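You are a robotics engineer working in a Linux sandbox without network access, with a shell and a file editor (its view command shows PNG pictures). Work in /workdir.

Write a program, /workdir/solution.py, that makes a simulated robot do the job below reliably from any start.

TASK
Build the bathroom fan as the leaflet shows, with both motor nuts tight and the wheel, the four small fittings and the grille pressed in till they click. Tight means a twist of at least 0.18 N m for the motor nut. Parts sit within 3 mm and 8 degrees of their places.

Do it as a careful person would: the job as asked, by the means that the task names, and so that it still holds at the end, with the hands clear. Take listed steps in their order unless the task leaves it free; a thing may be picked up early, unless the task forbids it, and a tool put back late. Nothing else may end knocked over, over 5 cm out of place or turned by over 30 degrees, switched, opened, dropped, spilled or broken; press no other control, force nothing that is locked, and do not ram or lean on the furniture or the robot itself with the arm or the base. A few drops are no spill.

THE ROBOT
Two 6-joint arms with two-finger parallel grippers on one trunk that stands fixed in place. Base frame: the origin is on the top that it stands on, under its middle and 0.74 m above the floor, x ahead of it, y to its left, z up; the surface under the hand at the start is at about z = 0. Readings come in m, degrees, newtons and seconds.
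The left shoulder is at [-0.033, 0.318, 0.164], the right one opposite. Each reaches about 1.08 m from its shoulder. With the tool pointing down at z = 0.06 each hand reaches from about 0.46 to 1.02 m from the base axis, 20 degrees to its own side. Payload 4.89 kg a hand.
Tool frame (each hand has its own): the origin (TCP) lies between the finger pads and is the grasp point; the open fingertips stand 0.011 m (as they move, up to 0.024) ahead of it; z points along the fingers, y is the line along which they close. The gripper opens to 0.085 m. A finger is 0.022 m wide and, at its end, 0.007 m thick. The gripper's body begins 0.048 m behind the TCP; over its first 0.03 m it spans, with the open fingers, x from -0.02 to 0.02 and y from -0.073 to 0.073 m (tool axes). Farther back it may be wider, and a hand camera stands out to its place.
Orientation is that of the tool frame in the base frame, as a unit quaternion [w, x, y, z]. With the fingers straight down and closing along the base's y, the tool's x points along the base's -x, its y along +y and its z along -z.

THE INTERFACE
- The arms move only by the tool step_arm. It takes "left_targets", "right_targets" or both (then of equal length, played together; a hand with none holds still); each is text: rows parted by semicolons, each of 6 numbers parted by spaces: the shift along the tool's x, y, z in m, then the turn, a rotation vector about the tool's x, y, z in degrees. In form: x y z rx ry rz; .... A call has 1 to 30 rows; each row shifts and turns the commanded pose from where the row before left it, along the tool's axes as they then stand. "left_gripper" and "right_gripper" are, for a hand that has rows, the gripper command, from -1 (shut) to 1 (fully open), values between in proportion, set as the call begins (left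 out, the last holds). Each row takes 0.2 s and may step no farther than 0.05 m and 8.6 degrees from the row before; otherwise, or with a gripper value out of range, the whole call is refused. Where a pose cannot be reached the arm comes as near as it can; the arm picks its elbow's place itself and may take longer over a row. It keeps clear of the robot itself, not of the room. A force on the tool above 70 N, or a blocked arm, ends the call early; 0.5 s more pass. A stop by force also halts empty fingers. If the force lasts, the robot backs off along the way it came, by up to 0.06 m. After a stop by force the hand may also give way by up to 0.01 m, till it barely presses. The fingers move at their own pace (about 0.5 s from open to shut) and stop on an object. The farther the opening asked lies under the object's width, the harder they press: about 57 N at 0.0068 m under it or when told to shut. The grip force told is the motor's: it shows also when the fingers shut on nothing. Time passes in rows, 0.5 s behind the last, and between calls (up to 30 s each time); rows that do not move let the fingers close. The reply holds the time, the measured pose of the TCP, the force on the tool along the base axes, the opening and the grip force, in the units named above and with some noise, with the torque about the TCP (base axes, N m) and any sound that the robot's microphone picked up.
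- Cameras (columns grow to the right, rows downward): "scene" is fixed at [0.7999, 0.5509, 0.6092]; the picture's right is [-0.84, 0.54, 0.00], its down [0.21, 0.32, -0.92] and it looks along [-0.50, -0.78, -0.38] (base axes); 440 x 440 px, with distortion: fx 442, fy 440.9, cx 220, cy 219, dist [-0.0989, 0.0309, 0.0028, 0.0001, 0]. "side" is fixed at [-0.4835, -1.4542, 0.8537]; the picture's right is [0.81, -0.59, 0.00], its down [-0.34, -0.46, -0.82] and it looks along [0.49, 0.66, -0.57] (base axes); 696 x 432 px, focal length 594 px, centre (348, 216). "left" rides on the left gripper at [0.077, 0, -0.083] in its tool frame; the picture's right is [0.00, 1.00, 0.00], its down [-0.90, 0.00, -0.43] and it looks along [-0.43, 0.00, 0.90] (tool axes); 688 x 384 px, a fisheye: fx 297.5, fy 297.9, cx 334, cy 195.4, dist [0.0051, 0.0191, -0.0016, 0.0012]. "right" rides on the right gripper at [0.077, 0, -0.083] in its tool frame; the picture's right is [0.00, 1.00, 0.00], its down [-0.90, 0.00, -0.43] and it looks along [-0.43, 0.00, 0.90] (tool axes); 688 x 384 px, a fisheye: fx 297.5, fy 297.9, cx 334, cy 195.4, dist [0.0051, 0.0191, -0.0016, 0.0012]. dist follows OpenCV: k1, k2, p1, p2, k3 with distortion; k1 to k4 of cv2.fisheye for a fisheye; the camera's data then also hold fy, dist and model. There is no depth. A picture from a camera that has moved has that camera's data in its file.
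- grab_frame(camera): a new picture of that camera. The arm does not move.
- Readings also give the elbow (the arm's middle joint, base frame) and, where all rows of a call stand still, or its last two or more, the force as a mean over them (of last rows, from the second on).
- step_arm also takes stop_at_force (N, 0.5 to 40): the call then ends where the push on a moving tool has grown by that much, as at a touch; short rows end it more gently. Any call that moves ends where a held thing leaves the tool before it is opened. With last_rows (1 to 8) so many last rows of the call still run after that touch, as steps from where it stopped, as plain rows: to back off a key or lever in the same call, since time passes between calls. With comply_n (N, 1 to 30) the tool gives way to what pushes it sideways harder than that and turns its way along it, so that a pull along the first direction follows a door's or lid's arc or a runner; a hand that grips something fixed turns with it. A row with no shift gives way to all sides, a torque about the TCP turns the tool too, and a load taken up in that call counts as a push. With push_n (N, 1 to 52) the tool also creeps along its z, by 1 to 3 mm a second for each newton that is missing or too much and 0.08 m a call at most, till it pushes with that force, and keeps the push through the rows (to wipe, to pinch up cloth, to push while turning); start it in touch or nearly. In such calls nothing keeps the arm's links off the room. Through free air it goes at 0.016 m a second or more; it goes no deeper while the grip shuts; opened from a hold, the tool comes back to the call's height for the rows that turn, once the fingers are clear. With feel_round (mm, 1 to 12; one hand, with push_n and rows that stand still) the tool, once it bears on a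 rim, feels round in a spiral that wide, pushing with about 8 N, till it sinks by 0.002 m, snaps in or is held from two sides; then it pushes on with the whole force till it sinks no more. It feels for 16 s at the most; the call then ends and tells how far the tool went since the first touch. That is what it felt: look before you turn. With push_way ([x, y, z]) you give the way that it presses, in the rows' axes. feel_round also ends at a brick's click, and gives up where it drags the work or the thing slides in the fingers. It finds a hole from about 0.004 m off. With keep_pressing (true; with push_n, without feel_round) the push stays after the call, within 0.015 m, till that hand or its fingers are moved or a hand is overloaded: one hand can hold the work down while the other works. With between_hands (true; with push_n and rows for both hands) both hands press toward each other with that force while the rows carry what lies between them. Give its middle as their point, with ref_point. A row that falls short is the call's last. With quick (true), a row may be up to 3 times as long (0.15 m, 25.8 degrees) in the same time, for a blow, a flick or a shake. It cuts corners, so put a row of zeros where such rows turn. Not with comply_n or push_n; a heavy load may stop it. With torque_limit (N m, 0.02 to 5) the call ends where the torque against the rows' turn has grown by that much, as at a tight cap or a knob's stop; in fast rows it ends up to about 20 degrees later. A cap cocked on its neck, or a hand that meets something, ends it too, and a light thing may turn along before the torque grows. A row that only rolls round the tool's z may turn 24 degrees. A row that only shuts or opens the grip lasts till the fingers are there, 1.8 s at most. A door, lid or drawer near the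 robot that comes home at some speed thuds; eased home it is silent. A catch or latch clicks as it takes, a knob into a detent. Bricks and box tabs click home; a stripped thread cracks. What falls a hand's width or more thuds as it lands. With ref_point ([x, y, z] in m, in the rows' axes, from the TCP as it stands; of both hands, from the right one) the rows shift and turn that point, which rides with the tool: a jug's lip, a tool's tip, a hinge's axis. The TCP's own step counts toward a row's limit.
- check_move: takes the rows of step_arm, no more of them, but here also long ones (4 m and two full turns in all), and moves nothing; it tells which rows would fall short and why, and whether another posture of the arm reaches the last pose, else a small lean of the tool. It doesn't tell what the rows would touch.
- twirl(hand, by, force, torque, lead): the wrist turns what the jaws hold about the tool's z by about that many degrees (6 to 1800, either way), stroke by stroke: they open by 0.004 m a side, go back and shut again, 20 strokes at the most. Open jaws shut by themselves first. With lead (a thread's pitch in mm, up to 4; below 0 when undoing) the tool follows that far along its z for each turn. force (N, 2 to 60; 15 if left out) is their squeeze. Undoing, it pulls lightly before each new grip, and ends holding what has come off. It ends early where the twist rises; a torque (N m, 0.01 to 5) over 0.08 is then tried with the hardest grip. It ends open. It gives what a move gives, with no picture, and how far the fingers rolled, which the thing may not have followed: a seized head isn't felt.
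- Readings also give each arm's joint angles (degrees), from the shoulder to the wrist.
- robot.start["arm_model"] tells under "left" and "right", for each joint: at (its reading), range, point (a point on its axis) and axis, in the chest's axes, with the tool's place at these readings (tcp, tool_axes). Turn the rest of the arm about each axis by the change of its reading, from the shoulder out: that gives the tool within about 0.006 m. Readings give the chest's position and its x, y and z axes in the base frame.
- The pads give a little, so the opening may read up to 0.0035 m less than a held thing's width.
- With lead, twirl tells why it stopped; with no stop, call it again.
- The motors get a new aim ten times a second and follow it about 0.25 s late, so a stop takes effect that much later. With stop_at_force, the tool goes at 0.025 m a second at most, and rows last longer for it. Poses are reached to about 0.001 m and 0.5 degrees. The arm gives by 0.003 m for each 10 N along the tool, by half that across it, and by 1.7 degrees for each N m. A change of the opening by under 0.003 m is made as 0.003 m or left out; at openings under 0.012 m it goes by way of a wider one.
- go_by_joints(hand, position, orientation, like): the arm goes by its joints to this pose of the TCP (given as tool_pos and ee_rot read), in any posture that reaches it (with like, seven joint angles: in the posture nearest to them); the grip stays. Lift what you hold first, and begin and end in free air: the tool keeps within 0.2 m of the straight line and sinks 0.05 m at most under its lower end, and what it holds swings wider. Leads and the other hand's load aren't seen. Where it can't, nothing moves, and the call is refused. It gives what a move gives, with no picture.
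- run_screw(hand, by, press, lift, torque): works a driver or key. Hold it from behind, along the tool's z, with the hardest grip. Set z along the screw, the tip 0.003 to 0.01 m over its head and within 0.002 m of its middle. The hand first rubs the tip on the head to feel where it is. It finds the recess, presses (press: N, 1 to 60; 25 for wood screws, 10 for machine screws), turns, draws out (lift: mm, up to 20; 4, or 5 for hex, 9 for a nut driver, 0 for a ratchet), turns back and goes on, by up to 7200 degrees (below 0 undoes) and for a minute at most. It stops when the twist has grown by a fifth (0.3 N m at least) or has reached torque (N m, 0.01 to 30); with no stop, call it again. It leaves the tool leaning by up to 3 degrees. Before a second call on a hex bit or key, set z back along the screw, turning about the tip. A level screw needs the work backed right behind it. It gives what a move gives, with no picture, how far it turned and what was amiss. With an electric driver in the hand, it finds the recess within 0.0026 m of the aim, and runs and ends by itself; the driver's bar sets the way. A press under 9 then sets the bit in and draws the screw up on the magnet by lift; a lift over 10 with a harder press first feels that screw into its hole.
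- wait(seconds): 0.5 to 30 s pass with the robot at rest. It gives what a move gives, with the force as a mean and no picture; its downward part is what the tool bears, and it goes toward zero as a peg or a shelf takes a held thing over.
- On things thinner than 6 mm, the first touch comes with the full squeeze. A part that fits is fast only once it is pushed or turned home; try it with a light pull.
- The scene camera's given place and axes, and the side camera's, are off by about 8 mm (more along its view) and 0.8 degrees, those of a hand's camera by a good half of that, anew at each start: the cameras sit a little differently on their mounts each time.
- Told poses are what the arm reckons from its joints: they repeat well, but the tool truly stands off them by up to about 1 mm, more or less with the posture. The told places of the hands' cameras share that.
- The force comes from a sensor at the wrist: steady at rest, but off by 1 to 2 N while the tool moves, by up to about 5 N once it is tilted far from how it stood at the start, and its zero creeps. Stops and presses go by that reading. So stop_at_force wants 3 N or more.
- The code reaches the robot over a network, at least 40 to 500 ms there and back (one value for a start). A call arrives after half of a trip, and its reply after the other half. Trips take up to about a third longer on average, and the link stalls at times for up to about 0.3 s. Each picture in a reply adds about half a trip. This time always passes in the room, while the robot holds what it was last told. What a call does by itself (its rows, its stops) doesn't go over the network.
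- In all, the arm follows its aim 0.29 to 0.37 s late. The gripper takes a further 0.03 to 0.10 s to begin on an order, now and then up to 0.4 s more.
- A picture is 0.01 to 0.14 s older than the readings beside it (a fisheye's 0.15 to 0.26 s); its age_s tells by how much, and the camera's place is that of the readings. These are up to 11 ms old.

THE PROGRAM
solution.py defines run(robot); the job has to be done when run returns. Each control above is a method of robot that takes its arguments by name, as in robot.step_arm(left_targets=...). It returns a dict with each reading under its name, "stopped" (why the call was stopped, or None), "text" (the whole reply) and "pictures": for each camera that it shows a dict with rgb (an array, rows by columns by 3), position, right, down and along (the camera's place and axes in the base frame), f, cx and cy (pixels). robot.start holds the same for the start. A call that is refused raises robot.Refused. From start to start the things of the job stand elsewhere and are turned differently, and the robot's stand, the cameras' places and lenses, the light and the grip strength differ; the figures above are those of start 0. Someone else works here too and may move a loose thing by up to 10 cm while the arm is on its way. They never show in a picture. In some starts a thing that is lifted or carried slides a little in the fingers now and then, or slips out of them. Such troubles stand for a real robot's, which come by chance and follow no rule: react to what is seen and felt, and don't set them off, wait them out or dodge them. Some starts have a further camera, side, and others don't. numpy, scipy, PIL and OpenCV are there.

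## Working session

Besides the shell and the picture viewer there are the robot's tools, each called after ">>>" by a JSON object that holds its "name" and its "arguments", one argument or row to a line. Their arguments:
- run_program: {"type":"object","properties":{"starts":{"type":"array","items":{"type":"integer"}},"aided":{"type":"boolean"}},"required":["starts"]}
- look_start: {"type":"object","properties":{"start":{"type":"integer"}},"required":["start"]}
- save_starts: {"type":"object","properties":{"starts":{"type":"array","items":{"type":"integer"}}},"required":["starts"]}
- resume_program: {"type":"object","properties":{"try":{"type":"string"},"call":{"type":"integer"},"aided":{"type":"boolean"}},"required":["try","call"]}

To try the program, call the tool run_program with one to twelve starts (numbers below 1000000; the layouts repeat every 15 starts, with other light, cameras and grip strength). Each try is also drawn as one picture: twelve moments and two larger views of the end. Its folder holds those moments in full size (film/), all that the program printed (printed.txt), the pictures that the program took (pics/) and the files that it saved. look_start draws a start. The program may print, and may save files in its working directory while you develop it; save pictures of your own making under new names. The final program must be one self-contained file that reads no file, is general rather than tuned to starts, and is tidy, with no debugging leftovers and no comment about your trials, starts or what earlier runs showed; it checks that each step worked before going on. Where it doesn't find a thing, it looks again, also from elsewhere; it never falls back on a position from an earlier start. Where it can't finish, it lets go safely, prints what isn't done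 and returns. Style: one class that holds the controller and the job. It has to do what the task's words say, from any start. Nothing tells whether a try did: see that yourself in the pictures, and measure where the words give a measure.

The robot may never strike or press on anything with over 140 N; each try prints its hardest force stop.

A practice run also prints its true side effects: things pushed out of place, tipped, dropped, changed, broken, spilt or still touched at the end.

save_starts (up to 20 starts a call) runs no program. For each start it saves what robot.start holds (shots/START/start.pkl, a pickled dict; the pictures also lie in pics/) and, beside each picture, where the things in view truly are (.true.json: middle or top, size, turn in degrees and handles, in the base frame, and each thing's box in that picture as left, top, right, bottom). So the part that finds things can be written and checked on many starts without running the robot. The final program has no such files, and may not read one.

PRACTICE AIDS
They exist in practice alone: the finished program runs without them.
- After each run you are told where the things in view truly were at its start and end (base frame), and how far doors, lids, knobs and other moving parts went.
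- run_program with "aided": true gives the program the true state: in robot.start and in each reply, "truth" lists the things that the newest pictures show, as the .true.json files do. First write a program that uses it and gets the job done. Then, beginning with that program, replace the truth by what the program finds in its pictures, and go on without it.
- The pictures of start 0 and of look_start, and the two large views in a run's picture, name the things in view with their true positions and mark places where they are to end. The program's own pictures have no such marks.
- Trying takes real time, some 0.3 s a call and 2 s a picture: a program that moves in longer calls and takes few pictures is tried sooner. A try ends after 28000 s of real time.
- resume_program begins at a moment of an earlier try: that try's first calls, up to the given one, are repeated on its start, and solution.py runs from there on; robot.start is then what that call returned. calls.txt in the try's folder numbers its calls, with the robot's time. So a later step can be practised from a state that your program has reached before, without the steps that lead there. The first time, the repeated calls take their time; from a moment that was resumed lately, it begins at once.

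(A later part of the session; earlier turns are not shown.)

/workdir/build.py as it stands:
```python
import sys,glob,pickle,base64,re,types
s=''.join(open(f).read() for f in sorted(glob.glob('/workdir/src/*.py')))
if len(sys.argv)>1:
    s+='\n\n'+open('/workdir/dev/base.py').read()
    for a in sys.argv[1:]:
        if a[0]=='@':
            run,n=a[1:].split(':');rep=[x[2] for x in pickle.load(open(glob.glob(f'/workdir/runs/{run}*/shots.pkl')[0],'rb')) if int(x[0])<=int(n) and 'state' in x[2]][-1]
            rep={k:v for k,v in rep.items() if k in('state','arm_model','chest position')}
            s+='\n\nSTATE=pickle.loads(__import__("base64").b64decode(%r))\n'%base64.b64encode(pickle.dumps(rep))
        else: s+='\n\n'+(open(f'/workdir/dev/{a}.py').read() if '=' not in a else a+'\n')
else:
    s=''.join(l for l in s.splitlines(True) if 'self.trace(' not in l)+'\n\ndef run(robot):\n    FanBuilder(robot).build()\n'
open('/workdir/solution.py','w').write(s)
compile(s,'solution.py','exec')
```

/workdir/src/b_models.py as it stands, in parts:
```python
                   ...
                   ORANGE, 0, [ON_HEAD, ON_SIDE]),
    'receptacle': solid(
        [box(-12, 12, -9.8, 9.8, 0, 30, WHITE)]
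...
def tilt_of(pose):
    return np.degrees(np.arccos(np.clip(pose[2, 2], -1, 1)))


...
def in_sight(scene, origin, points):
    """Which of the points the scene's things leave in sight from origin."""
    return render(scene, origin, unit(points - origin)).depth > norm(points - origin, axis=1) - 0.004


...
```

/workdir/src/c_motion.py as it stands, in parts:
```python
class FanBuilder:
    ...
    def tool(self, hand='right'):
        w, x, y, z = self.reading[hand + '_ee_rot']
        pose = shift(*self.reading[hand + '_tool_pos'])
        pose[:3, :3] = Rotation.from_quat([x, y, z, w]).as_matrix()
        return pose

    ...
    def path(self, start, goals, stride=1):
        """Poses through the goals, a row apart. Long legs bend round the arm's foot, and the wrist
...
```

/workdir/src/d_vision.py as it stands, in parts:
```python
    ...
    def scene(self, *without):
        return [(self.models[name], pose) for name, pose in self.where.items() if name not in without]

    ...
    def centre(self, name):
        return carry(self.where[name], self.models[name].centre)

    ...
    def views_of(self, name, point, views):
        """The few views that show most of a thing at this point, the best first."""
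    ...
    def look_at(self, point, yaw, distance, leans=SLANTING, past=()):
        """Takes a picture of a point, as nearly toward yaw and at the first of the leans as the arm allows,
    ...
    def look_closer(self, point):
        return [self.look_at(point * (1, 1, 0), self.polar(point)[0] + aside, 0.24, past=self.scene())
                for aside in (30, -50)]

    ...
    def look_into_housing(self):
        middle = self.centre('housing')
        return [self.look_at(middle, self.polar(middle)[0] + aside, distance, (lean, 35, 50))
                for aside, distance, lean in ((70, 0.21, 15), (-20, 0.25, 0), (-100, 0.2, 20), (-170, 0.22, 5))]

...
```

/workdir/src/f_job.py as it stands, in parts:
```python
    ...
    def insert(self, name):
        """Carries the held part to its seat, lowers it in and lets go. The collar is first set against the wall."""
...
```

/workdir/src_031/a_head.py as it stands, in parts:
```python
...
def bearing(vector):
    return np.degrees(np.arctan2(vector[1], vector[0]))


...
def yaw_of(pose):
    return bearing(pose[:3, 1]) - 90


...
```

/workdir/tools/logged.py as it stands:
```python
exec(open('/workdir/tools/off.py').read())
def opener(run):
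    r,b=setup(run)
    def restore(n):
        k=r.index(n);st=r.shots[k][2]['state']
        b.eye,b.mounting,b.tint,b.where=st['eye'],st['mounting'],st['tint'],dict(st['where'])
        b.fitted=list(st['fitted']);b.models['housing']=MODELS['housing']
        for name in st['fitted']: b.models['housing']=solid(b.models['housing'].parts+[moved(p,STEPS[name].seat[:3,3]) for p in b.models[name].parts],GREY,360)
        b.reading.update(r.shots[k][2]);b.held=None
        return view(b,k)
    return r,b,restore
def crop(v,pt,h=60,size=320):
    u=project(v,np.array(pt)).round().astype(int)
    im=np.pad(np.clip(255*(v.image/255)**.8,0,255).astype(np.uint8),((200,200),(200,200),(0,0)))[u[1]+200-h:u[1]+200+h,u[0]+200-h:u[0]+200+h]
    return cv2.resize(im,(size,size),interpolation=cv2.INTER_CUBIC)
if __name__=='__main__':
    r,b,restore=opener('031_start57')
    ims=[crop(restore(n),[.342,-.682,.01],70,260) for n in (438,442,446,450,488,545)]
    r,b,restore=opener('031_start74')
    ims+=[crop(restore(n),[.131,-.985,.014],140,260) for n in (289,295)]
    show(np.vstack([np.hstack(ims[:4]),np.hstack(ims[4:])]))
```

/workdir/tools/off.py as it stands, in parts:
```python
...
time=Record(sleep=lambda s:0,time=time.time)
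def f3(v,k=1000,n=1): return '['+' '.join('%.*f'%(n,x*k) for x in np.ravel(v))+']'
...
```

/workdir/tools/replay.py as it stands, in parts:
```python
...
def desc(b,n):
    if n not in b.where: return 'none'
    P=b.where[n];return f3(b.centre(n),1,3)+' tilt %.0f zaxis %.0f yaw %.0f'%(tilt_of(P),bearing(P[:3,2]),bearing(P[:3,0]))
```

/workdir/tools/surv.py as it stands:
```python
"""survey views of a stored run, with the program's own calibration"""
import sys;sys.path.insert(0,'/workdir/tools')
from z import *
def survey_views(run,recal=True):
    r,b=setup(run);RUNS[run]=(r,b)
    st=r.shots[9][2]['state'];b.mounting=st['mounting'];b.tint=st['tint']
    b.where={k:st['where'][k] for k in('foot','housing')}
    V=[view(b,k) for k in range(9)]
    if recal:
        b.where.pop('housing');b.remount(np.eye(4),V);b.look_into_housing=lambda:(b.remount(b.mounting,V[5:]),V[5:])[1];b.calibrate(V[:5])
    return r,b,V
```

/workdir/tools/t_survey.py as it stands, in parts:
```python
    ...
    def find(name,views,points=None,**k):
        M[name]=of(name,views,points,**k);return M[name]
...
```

```bash
cd /workdir && cat > /tmp/t57.py <<'EOF'
import sys;sys.path.insert(0,'/workdir/tools')
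from logged import *
r,b,restore=opener('031_start57')
pt=np.array([.342,-.682,.01])
for group in ([442],[442,446],[442,446,450],[488,492,496],[542,545]):
    vs=[restore(n) for n in group]
    m=b.find('receptacle',vs,[pt],least=.5)
    print(group,len(b.views_of('receptacle',pt,vs)),'%.2f'%m,b.where.get('receptacle') is not None and (f3(b.centre('receptacle')-pt),tilt_of(b.where['receptacle']),bearing(b.where['receptacle'][:3,0])))
restore(442)
b.in_reach=lambda *a,**k:True;b.travel=lambda tool,**k:print('look from',f3((tool@b.eye)[:3,3]),'yaw %.0f'%yaw_of(tool),in_sight(b.scene('receptacle'),(tool@b.eye)[:3,3],pt[None]));b.snapshot=lambda:0
b.aim=b.tool()
import time as T;t=T.time()
for yaw in range(0,360,90): b.look_at(pt,yaw,.2,past=b.scene('receptacle'))
b.where.pop('receptacle');b.look_closer(pt);b.look_into_housing();print(T.time()-t)
EOF
export OMP_NUM_THREADS=1; python3 /tmp/t57.py; head -5 tools/t_survey.py | cut -c1-200; python3 tools/t_survey.py 031_start87 031_start57 031_start74 031_start63 2>&1 | tail -12 | cut -c1-250
```

```text
[442] 1 0.00 False
[442, 446] 1 0.75 ('[0.8 -0.7 -0.2]', np.float64(90.0), np.float64(106.42834420272929))
[442, 446, 450] 1 0.75 ('[0.8 -0.7 -0.2]', np.float64(90.0), np.float64(106.42834420272929))
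[488, 492, 496] 1 0.78 ('[0.8 -0.9 -0.2]', np.float64(90.0), np.float64(106.71673442337406))
[542, 545] 2 0.89 ('[-8.9 0.3 5.0]', np.float64(8.537736462515939e-07), np.float64(104.16876346460134))
look from [256.7 -731.1 214.5] yaw 30 [ True]
look from [341.9 -780.4 214.5] yaw 90 [ True]
look from [440.4 -682.1 214.5] yaw -180 [ True]
look from [342.1 -781.9 256.4] yaw -90 [ True]
look from [228.9 -716.7 214.5] yaw 17 [ True]
look from [336.1 -801.8 256.4] yaw -93 [ True]
look from [280.9 -592.9 248.5] yaw 35 [False]
look from [246.6 -514.4 274.6] yaw -55 [False]
look from [294.5 -583.7 250.7] yaw -135 [False]
look from [345.5 -606.4 252.1] yaw -205 [False]
0.12025666236877441
"""regression of take_stock on stored surveys: python3 tools/t_survey.py RUN..."""
import sys;sys.path.insert(0,'/workdir/tools')
from surv import *
for run in sys.argv[1:]:
    r,b,V=survey_views(run);t0=time.time();T=truths(r,range(9));M={}
Traceback (most recent call last):
  File "/workdir/tools/t_survey.py", line 9, in <module>
    b.find=find;b.take_stock(V);s=''
                ~~~~~~~~~~~~^^^
  File "sol", line 1064, in take_stock
  File "sol", line 1014, in follow_up
  File "sol", line 1007, in look_closer
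  File "sol", line 998, in look_at
  File "sol", line 711, in in_reach
AttributeError: 'Fake' object has no attribute 'check_move'
```

```bash
cd /workdir && cat tools/t_survey.py | cut -c1-260; cat tools/surv.py | cut -c1-220
```

```text
"""regression of take_stock on stored surveys: python3 tools/t_survey.py RUN..."""
import sys;sys.path.insert(0,'/workdir/tools')
from surv import *
for run in sys.argv[1:]:
    r,b,V=survey_views(run);t0=time.time();T=truths(r,range(9));M={}
    of=b.find
    def find(name,views,points=None,**k):
        M[name]=of(name,views,points,**k);return M[name]
    b.find=find;b.take_stock(V);s=''
    for n in (*BOARDS,*STEPS):
        if n not in b.where: s+=f' [{n} MISSING {M[n]:.2f}]';continue
        c=b.centre(n);tt=[t for t in T if t['kind']==kind_of(n)]
        if not tt: s+=f' [{n} no truth]';continue
        t=min(tt,key=lambda t:norm(c-t['centre']));e=norm(c-t['centre'])*1000
        bad=e>4 or abs(tilt_of(b.where[n])-t.get('tilt',0))>8
        s+=f' [{n} {M[n]:.2f} e{e:.0f} tilt{tilt_of(b.where[n]):.0f}/{t.get("tilt",0):.0f}]' if bad else f' {n[:3]}{M[n]:.2f}'
    print(run,'%.0fs'%(time.time()-t0),s,flush=True)
"""survey views of a stored run, with the program's own calibration"""
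import sys;sys.path.insert(0,'/workdir/tools')
from z import *
def survey_views(run,recal=True):
    r,b=setup(run);RUNS[run]=(r,b)
    st=r.shots[9][2]['state'];b.mounting=st['mounting'];b.tint=st['tint']
    b.where={k:st['where'][k] for k in('foot','housing')}
    V=[view(b,k) for k in range(9)]
    if recal:
        b.where.pop('housing');b.remount(np.eye(4),V);b.look_into_housing=lambda:(b.remount(b.mounting,V[5:]),V[5:])[1];b.calibrate(V[:5])
    return r,b,V
```

```bash
cd /workdir && sed -i 's/b.find=find;b.take_stock(V)/b.find=find;b.follow_up=lambda n,p:print("  follow up",n,[f3(x) for x in p]);b.take_stock(V)/' tools/t_survey.py; export OMP_NUM_THREADS=1; R=$(cd runs; ls -d 031_start*| tr '\n' ' '); R2=$(cd runs; ls -d 025_start* | head -8| tr '\n' ' '); python3 tools/t_survey.py $R > /tmp/o1 2>&1 & python3 tools/t_survey.py $R2 > /tmp/o2 2>&1; wait; cut -c1-260 /tmp/o1 /tmp/o2; grep -m12 ">> nut\|>> mount" runs/031_start87/log.txt | head -4
```

```text
031_start48 20s  boa0.85 boa0.90 mou1.01 mou1.00 mot0.83 nut0.85 nut0.80 whe0.89 gla0.92 rec0.99 [sensor 0.92 e5 tilt90/90] cap0.96 col0.89 gri1.01
031_start57 26s  boa0.97 boa0.85 mou1.00 mou0.70 mot0.88 nut0.90 nut0.94 whe0.86 gla0.89 rec0.90 sen0.91 cap0.93 col0.86 gri1.01
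031_start63 24s  boa0.94 boa0.87 mou1.01 mou1.00 mot0.86 nut0.94 nut0.90 whe0.90 gla0.88 rec1.00 sen0.95 cap0.90 col0.80 gri1.02
031_start74 26s  boa0.94 boa0.88 mou1.00 mou0.68 mot0.91 nut0.93 nut0.96 whe0.91 gla0.93 rec1.00 sen0.84 cap0.86 col0.94 gri1.01
031_start78 22s  boa0.98 boa0.93 mou1.01 mou1.02 mot0.83 nut0.96 nut0.86 whe0.89 gla0.93 rec1.00 sen0.99 cap0.93 col0.92 gri1.01
031_start83 23s  boa0.94 boa0.90 mou1.03 mou1.03 mot0.85 nut0.93 nut0.91 whe0.91 gla0.92 rec0.98 sen0.89 cap0.97 col0.95 gri1.02
  follow up nut 2 ['[69.5 -254.1 7.5]', '[351.1 -992.4 38.7]']
031_start87 27s  boa0.95 boa0.91 mou0.97 mou0.66 mot0.84 nut0.81 [nut 2 MISSING 0.57] whe0.86 gla0.81 rec0.97 sen0.95 cap0.88 col0.86 gri1.00
031_start90 20s  boa0.92 boa0.97 mou1.01 mou1.02 mot0.89 nut0.89 nut0.98 whe0.94 gla0.93 rec0.99 sen0.95 cap0.86 col0.85 gri1.00
025_start42 22s  boa0.93 boa0.90 mou0.88 mou1.00 mot0.87 nut0.96 nut0.84 whe0.88 gla0.92 rec0.94 sen0.94 cap0.87 col0.88 gri1.02
025_start43 44s  boa0.98 boa0.84 mou0.97 mou0.90 mot0.86 nut0.86 nut0.90 whe0.86 gla0.91 rec0.96 sen0.96 cap0.93 col0.74 gri1.00
025_start44 29s  boa0.96 boa0.88 mou0.81 mou0.84 mot0.86 nut0.83 nut0.74 whe0.84 gla0.81 rec0.92 sen0.87 cap0.91 col0.76 gri0.96
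025_start45 21s  boa0.93 boa0.90 mou0.99 mou0.97 mot0.85 nut0.87 nut0.97 whe0.88 gla0.90 rec0.94 sen0.81 cap0.77 col0.86 gri0.99
025_start46 20s  boa0.96 boa0.93 mou1.00 mou1.00 mot0.85 nut0.95 nut0.96 whe0.91 gla0.94 rec1.00 sen0.95 cap0.92 col0.91 gri1.02
025_start47 20s  boa0.92 boa0.92 mou0.97 mou0.99 mot0.85 nut0.95 nut0.98 whe0.92 gla0.91 rec1.00 sen0.94 cap0.88 col0.95 gri1.03
025_start48 21s  boa0.89 boa0.89 mou1.02 mou1.00 mot0.78 nut0.89 nut0.86 whe0.89 gla0.91 rec0.96 sen0.93 cap0.97 col0.89 gri0.99
025_start49 24s  boa0.88 boa0.88 mou1.01 mou0.95 mot0.90 nut0.94 nut0.92 whe0.91 gla0.95 rec0.99 sen0.92 cap0.97 col0.85 gri1.01
   >> mount 1 0 [131.8 -132.6 6.0] tilt 0 yaw -180.0 | err [-0.2 0.4 0.0] tilt 0 yaw -79.0
   >> mount 2 0 [137.9 -255.6 6.0] tilt 0 yaw -180.0 | err [-0.1 0.4 0.0] tilt 0 yaw 50.0
   >> nut 1 0 [232.9 -389.8 13.5] tilt 0 yaw 180.0 | err [-0.1 0.2 -0.5] tilt 0 yaw -90.0
   >> nut 2 0 [73.9 -253.4 7.6] tilt 0 yaw -120.0 | err [0.9 1.6 -0.4] tilt 0 yaw 145.0
```

```bash
cd /workdir && export OMP_NUM_THREADS=1; head -12 tools/t_plan.py | cut -c1-200; (timeout 570 python3 tools/t_plan.py > /tmp/o1 2>&1 &) ; python3 build.py j && MOVE='mount 1' SLIP="{'receptacle':1}" timeout 570 python3 tools/mock.py 13 2 > /tmp/o2 2>&1; tail -8 /tmp/o2 | cut -c1-200; cut -c1-200 /tmp/o1 | tail -18
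```

```text
import sys;sys.path.insert(0,'/workdir/tools')
from off import *
import json
class R:
    def check_move(s,**k): return {'text':''}
def layout(s):
    T=[]
    for f in glob.glob(f'/workdir/shots/{s}/pics/*.true.json'):
        d=json.load(open(f));d=d['things'] if isinstance(d,dict) else d
        for t in d:
            if t['name'] in KIND and not any(o['name']==t['name'] and norm(np.subtract(o['centre'],t['centre']))<.008 for o in T): T.append({**t,'kind':KIND[t['name']]})
    return T
receptacle: it has left the fingers
MOCK slip receptacle [ 0.227 -0.823  0.131]
receptacle: it has left the fingers
MOCK slip sensor [ 0.284 -0.9    0.086]
sensor: it has left the fingers
MOCK slip sensor [ 0.292 -0.872  0.122]
sensor: it has left the fingers
The fan is built.
Traceback (most recent call last):
  File "/workdir/tools/t_plan.py", line 22, in <module>
    for s in map(int,sys.argv[1].split(',')):
                     ~~~~~~~~^^^
IndexError: list index out of range
```

```bash
cd /workdir && export OMP_NUM_THREADS=1; timeout 570 python3 tools/t_plan.py 0,1,2,3,4,5,6,7,8,9,10,11,12,13,14 > /tmp/o1 2>&1 & timeout 570 python3 tools/t_drop.py 5 60 > /tmp/o2 2>&1; wait; cut -c1-220 /tmp/o1 | tail -20; tail -8 /tmp/o2 | cut -c1-200
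```

```text
== layout 0 []
Traceback (most recent call last):
  File "/workdir/tools/t_plan.py", line 30, in <module>
    P=b.placing(h,b.seat_poses(name) if h.direct else b.spare_poses(h,b.spare_spots(name,b.aim[:3,3]*(1,1,0))),[]);T=P@h.grip
TypeError: FanBuilder.placing() takes 3 positional arguments but 4 were given
ok | nut 2 L1 out [-137 -59] z0 tilt 0 r0.23 ['0/w26/l10', '0/w26/l0'] 8s
ok | wheel L13 out [177 -196] z6 tilt 0 r0.56 ['0/w18/l0'] 0s
ok | gland L12 out [120 62] z0 tilt 90 r0.30 ['90/w24/l50', '0/w24/l0'] 2s
ok | receptacle L13 out [32 -220] z6 tilt 180 r0.46 ['180/w24/l50', '90/w24/l50', '0/w24/l0'] 3s
ok | sensor L10 out [71 -351] z6 tilt 90 r0.56 ['90/w20/l50', '0/w36/l0'] 1s
ok | capacitor L12 out [37 416] z6 tilt 90 r0.66 ['90/w25/l20', '90/w25/l50', '0/w25/l0'] 6s
ok | collar L6 out [-225 297] z6 tilt 90 r0.66 ['90/w42/l51', '0/w8/l0'] 1s
ok | grille L12 out [-161 -235] z6 tilt 0 r0.33 ['0/w40/l0'] 0s
```

```bash
cd /workdir && export OMP_NUM_THREADS=1; grep -c "^ok" /tmp/o2; grep -v "^ok" /tmp/o2 | cut -c1-200; sed -n 13,45p tools/t_plan.py | cut -c1-260; head -30 tools/t_lean.py | cut -c1-200
```

```text
56
FAIL there is no room to take it | receptacle L0 IN [4 -74] z3 tilt 90 r0.26 [] 52s
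FAIL there is no room to take it | nut 2 L10 IN [-20 80] z3 tilt 90 r0.28 [] 50s
FAIL there is no room to take it | nut 1 L10 out [-123 73] z0 tilt 0 r0.17 [] 49s
def setup_plan(s):
    r=R();r.start=pickle.load(open(f'/workdir/shots/{s}/start.pkl','rb'));b=FanBuilder(r);b.bare=lambda *a:True
    for t in layout(s):
        n=next(n for n in b.models if kind_of(n)==t['kind'] and n not in b.where);m=b.models[n]
        b.where[n]=respun(m,shift(*t['centre'])@turn(z=t['yaw']+(-153 if (s,t['kind'])==(1,'capacitor') else 0))@turn(x=t.get('tilt',0))@shift(*-m.centre))
    if 'board 2' not in b.where: b.where['board 2']=shift(.35,-.3)@turn(z=-90)
    return b
def desc(b,T): return '(r%.0f z%.0f y%.0f l%.0f)'%(b.polar(T[:3,3])[1]*1e3,T[2,3]*1e3,yaw_of(T),np.degrees(np.arcsin(T[2,0])))
if __name__=='__main__':
  for s in map(int,sys.argv[1].split(',')):
    b=setup_plan(s);print('== layout',s,[n for n in b.models if n not in b.where])
    for name in STEPS:
        t0=time.time();out=[]
        if name not in b.where: continue
        try:
          for i in range(4):
            h=b.plan(name);out.append(desc(b,h.tool)+'c%.1f'%b.crowding(h.tool,h.opening,way=h.way));del b.where[name];b.held=h;b.aim=b.way_up(h.tool,h.way);b.reading['right_joint angles']=np.insert(b.posture(b.aim),2,0)
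            P=b.placing(h,b.seat_poses(name) if h.direct else b.spare_poses(h,b.spare_spots(name,b.aim[:3,3]*(1,1,0))),[]);T=P@h.grip
            out.append('->'+('' if h.direct else f3(P[:3,3],n=0))+desc(b,T)+'c%.1f'%b.crowding(T,h.width+.008));b.held=None;b.aim=b.way_up(T);b.where[name]=respun(b.models[name],P);b.reading['right_joint angles']=np.insert(b.posture(b.aim),2,0)
            if h.direct: break
        except RuntimeError as e: out.append('FAIL '+str(e))
        job,housing=STEPS[name],b.models['housing'];b.where.pop(name)
        b.models['housing']=solid(housing.parts+[moved(p,job.seat[:3,3]) for p in b.models[name].parts],housing.colour,360)
        print('%-10s %4.1fs'%(name,time.time()-t0),' '.join(out))
"""planner-only drop test with settling on rims: python3 tools/t_lean.py seed count [names]"""
import sys;t=open('/workdir/tools/t_drop.py').read();exec(t[:t.index('for trial in')])
from scipy.optimize import minimize
def land(b,m,P):
    out=wireframe(m,m.centre+.0001,.0015)[0];c=carry(P,m.centre);g=np.arange(-m.radius-.004,m.radius+.004,.0005);X,Y=np.meshgrid(c[0]+g,c[1]+g)
    sky=np.r_[c[:2],100];rays=unit(np.dstack([X,Y,0*X]).reshape(-1,3)-sky);H=np.maximum(sky[2]+rays[:,2]*render(b.scene(),sky,rays).depth,0).reshape(X.shape).astype(np.float32)
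    def pose(v):
        Q=shift(*c)@turn(*v,0)@shift(*-c)@P;q=carry(Q,out);i=np.clip(((q[:,:2]-c[:2]-g[0])/.0005).round().astype(int),0,len(g)-1)
        return raised(Q,(H[i[:,1],i[:,0]]-q[:,2]).max())
    f=lambda v:carry(pose(v),m.centre)[2]*1000
    r=minimize(f,[0,0],method='Nelder-Mead',options=dict(initial_simplex=[[0,0],[3,0],[0,3]],xatol=.3,fatol=.02))
    return pose(r.x),H.max()
for trial in range(int(sys.argv[2])):
    n=int(rng.integers(15));name=names[trial%len(names)];b=layout(n);m=b.models[name]
    if any(k not in b.where for k in STEPS): continue
    for k in STEPS:
        if k==name: break
        b.join(k)
    a,z=b.centre(name),b.seat(name)[:3,3];b.homes[name]=b.where.pop(name)
    if tilt_of(b.homes[name])>3: b.homes={}
    for _ in range(300):
        p=a+(rng.random()<.3)*rng.random()*(z-a)+rng.normal(0,.045,3);p[2]=.02;k=int(rng.integers(len(m.rests)))
        if p[0]>.49: continue
        P0=at_rest(m,shift(*p)@turn(z=rng.random()*360)@m.rests[k]@shift(*-m.centre),0);P,top=land(b,m,P0);ang=apart(P,P0)[1]
        if 5<ang<40 and bottom(m,P)<.0075 and b.gaps(carry(P,outline_of(m)),.02).min()>-.0005 and (top<.013 or rng.random()<.3): break
    else: continue
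    b.where[name]=respun(m,P);loc=carry(inv(b.where['housing']),p);inside=abs(loc[0])<.1 and abs(loc[1])<.095;seq=[];t0=time.time()
    try:
        for _ in range(5):
            h=b.plan(name);seq.append('%.0f/w%.0f/l%.0f'%(tilt_of(b.where[name]),h.width*1000,180-tilt_of(h.tool)))
```

```bash
cd /workdir && export OMP_NUM_THREADS=1; sed -i 's/(1,1,0))),\[\]);T=/(1,1,0))));T=/' tools/t_plan.py; timeout 570 python3 tools/t_plan.py 0,1,2,3,4,5,6,7 > /tmp/o1 2>&1 & timeout 570 python3 tools/t_plan.py 8,9,10,11,12,13,14 > /tmp/o2 2>&1; wait; cat /tmp/o1 /tmp/o2 | awk '/==/{l=$3; n++} /FAIL|Error/{print l, $0} /c([3-9]|[1-9][0-9])\.[0-9]/{c++} END{print n" layouts", NR" lines", c" crowded"}' | cut -c1-200
```

```text
15 layouts 195 lines 6 crowded
```

```bash
cd /workdir && rm -rf src_032 && cp -r src src_032 && python3 build.py && md5sum solution.py && wc -l solution.py && grep -c "trace\|open(" solution.py; awk 'length>120' solution.py | wc -l; python3 -m pyflakes solution.py 2>&1 | head; python3 -c "import ast;ast.parse(open('solution.py').read())" && tail -8 solution.py; diff -r src_031 src | grep -c '^[<>]'
```

```text
096fc4f1367186fc23ba7a31f184a39c  solution.py
1612 solution.py
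0
0
python3.13: No module named pyflakes
            print(f'Giving up: {trouble}')
        self.clear_hand()
        undone = [name for name in STEPS if name not in self.fitted]
        print('Not done: ' + ', '.join(undone) if undone else 'The fan is built.')


def run(robot):
    FanBuilder(robot).build()
48
```

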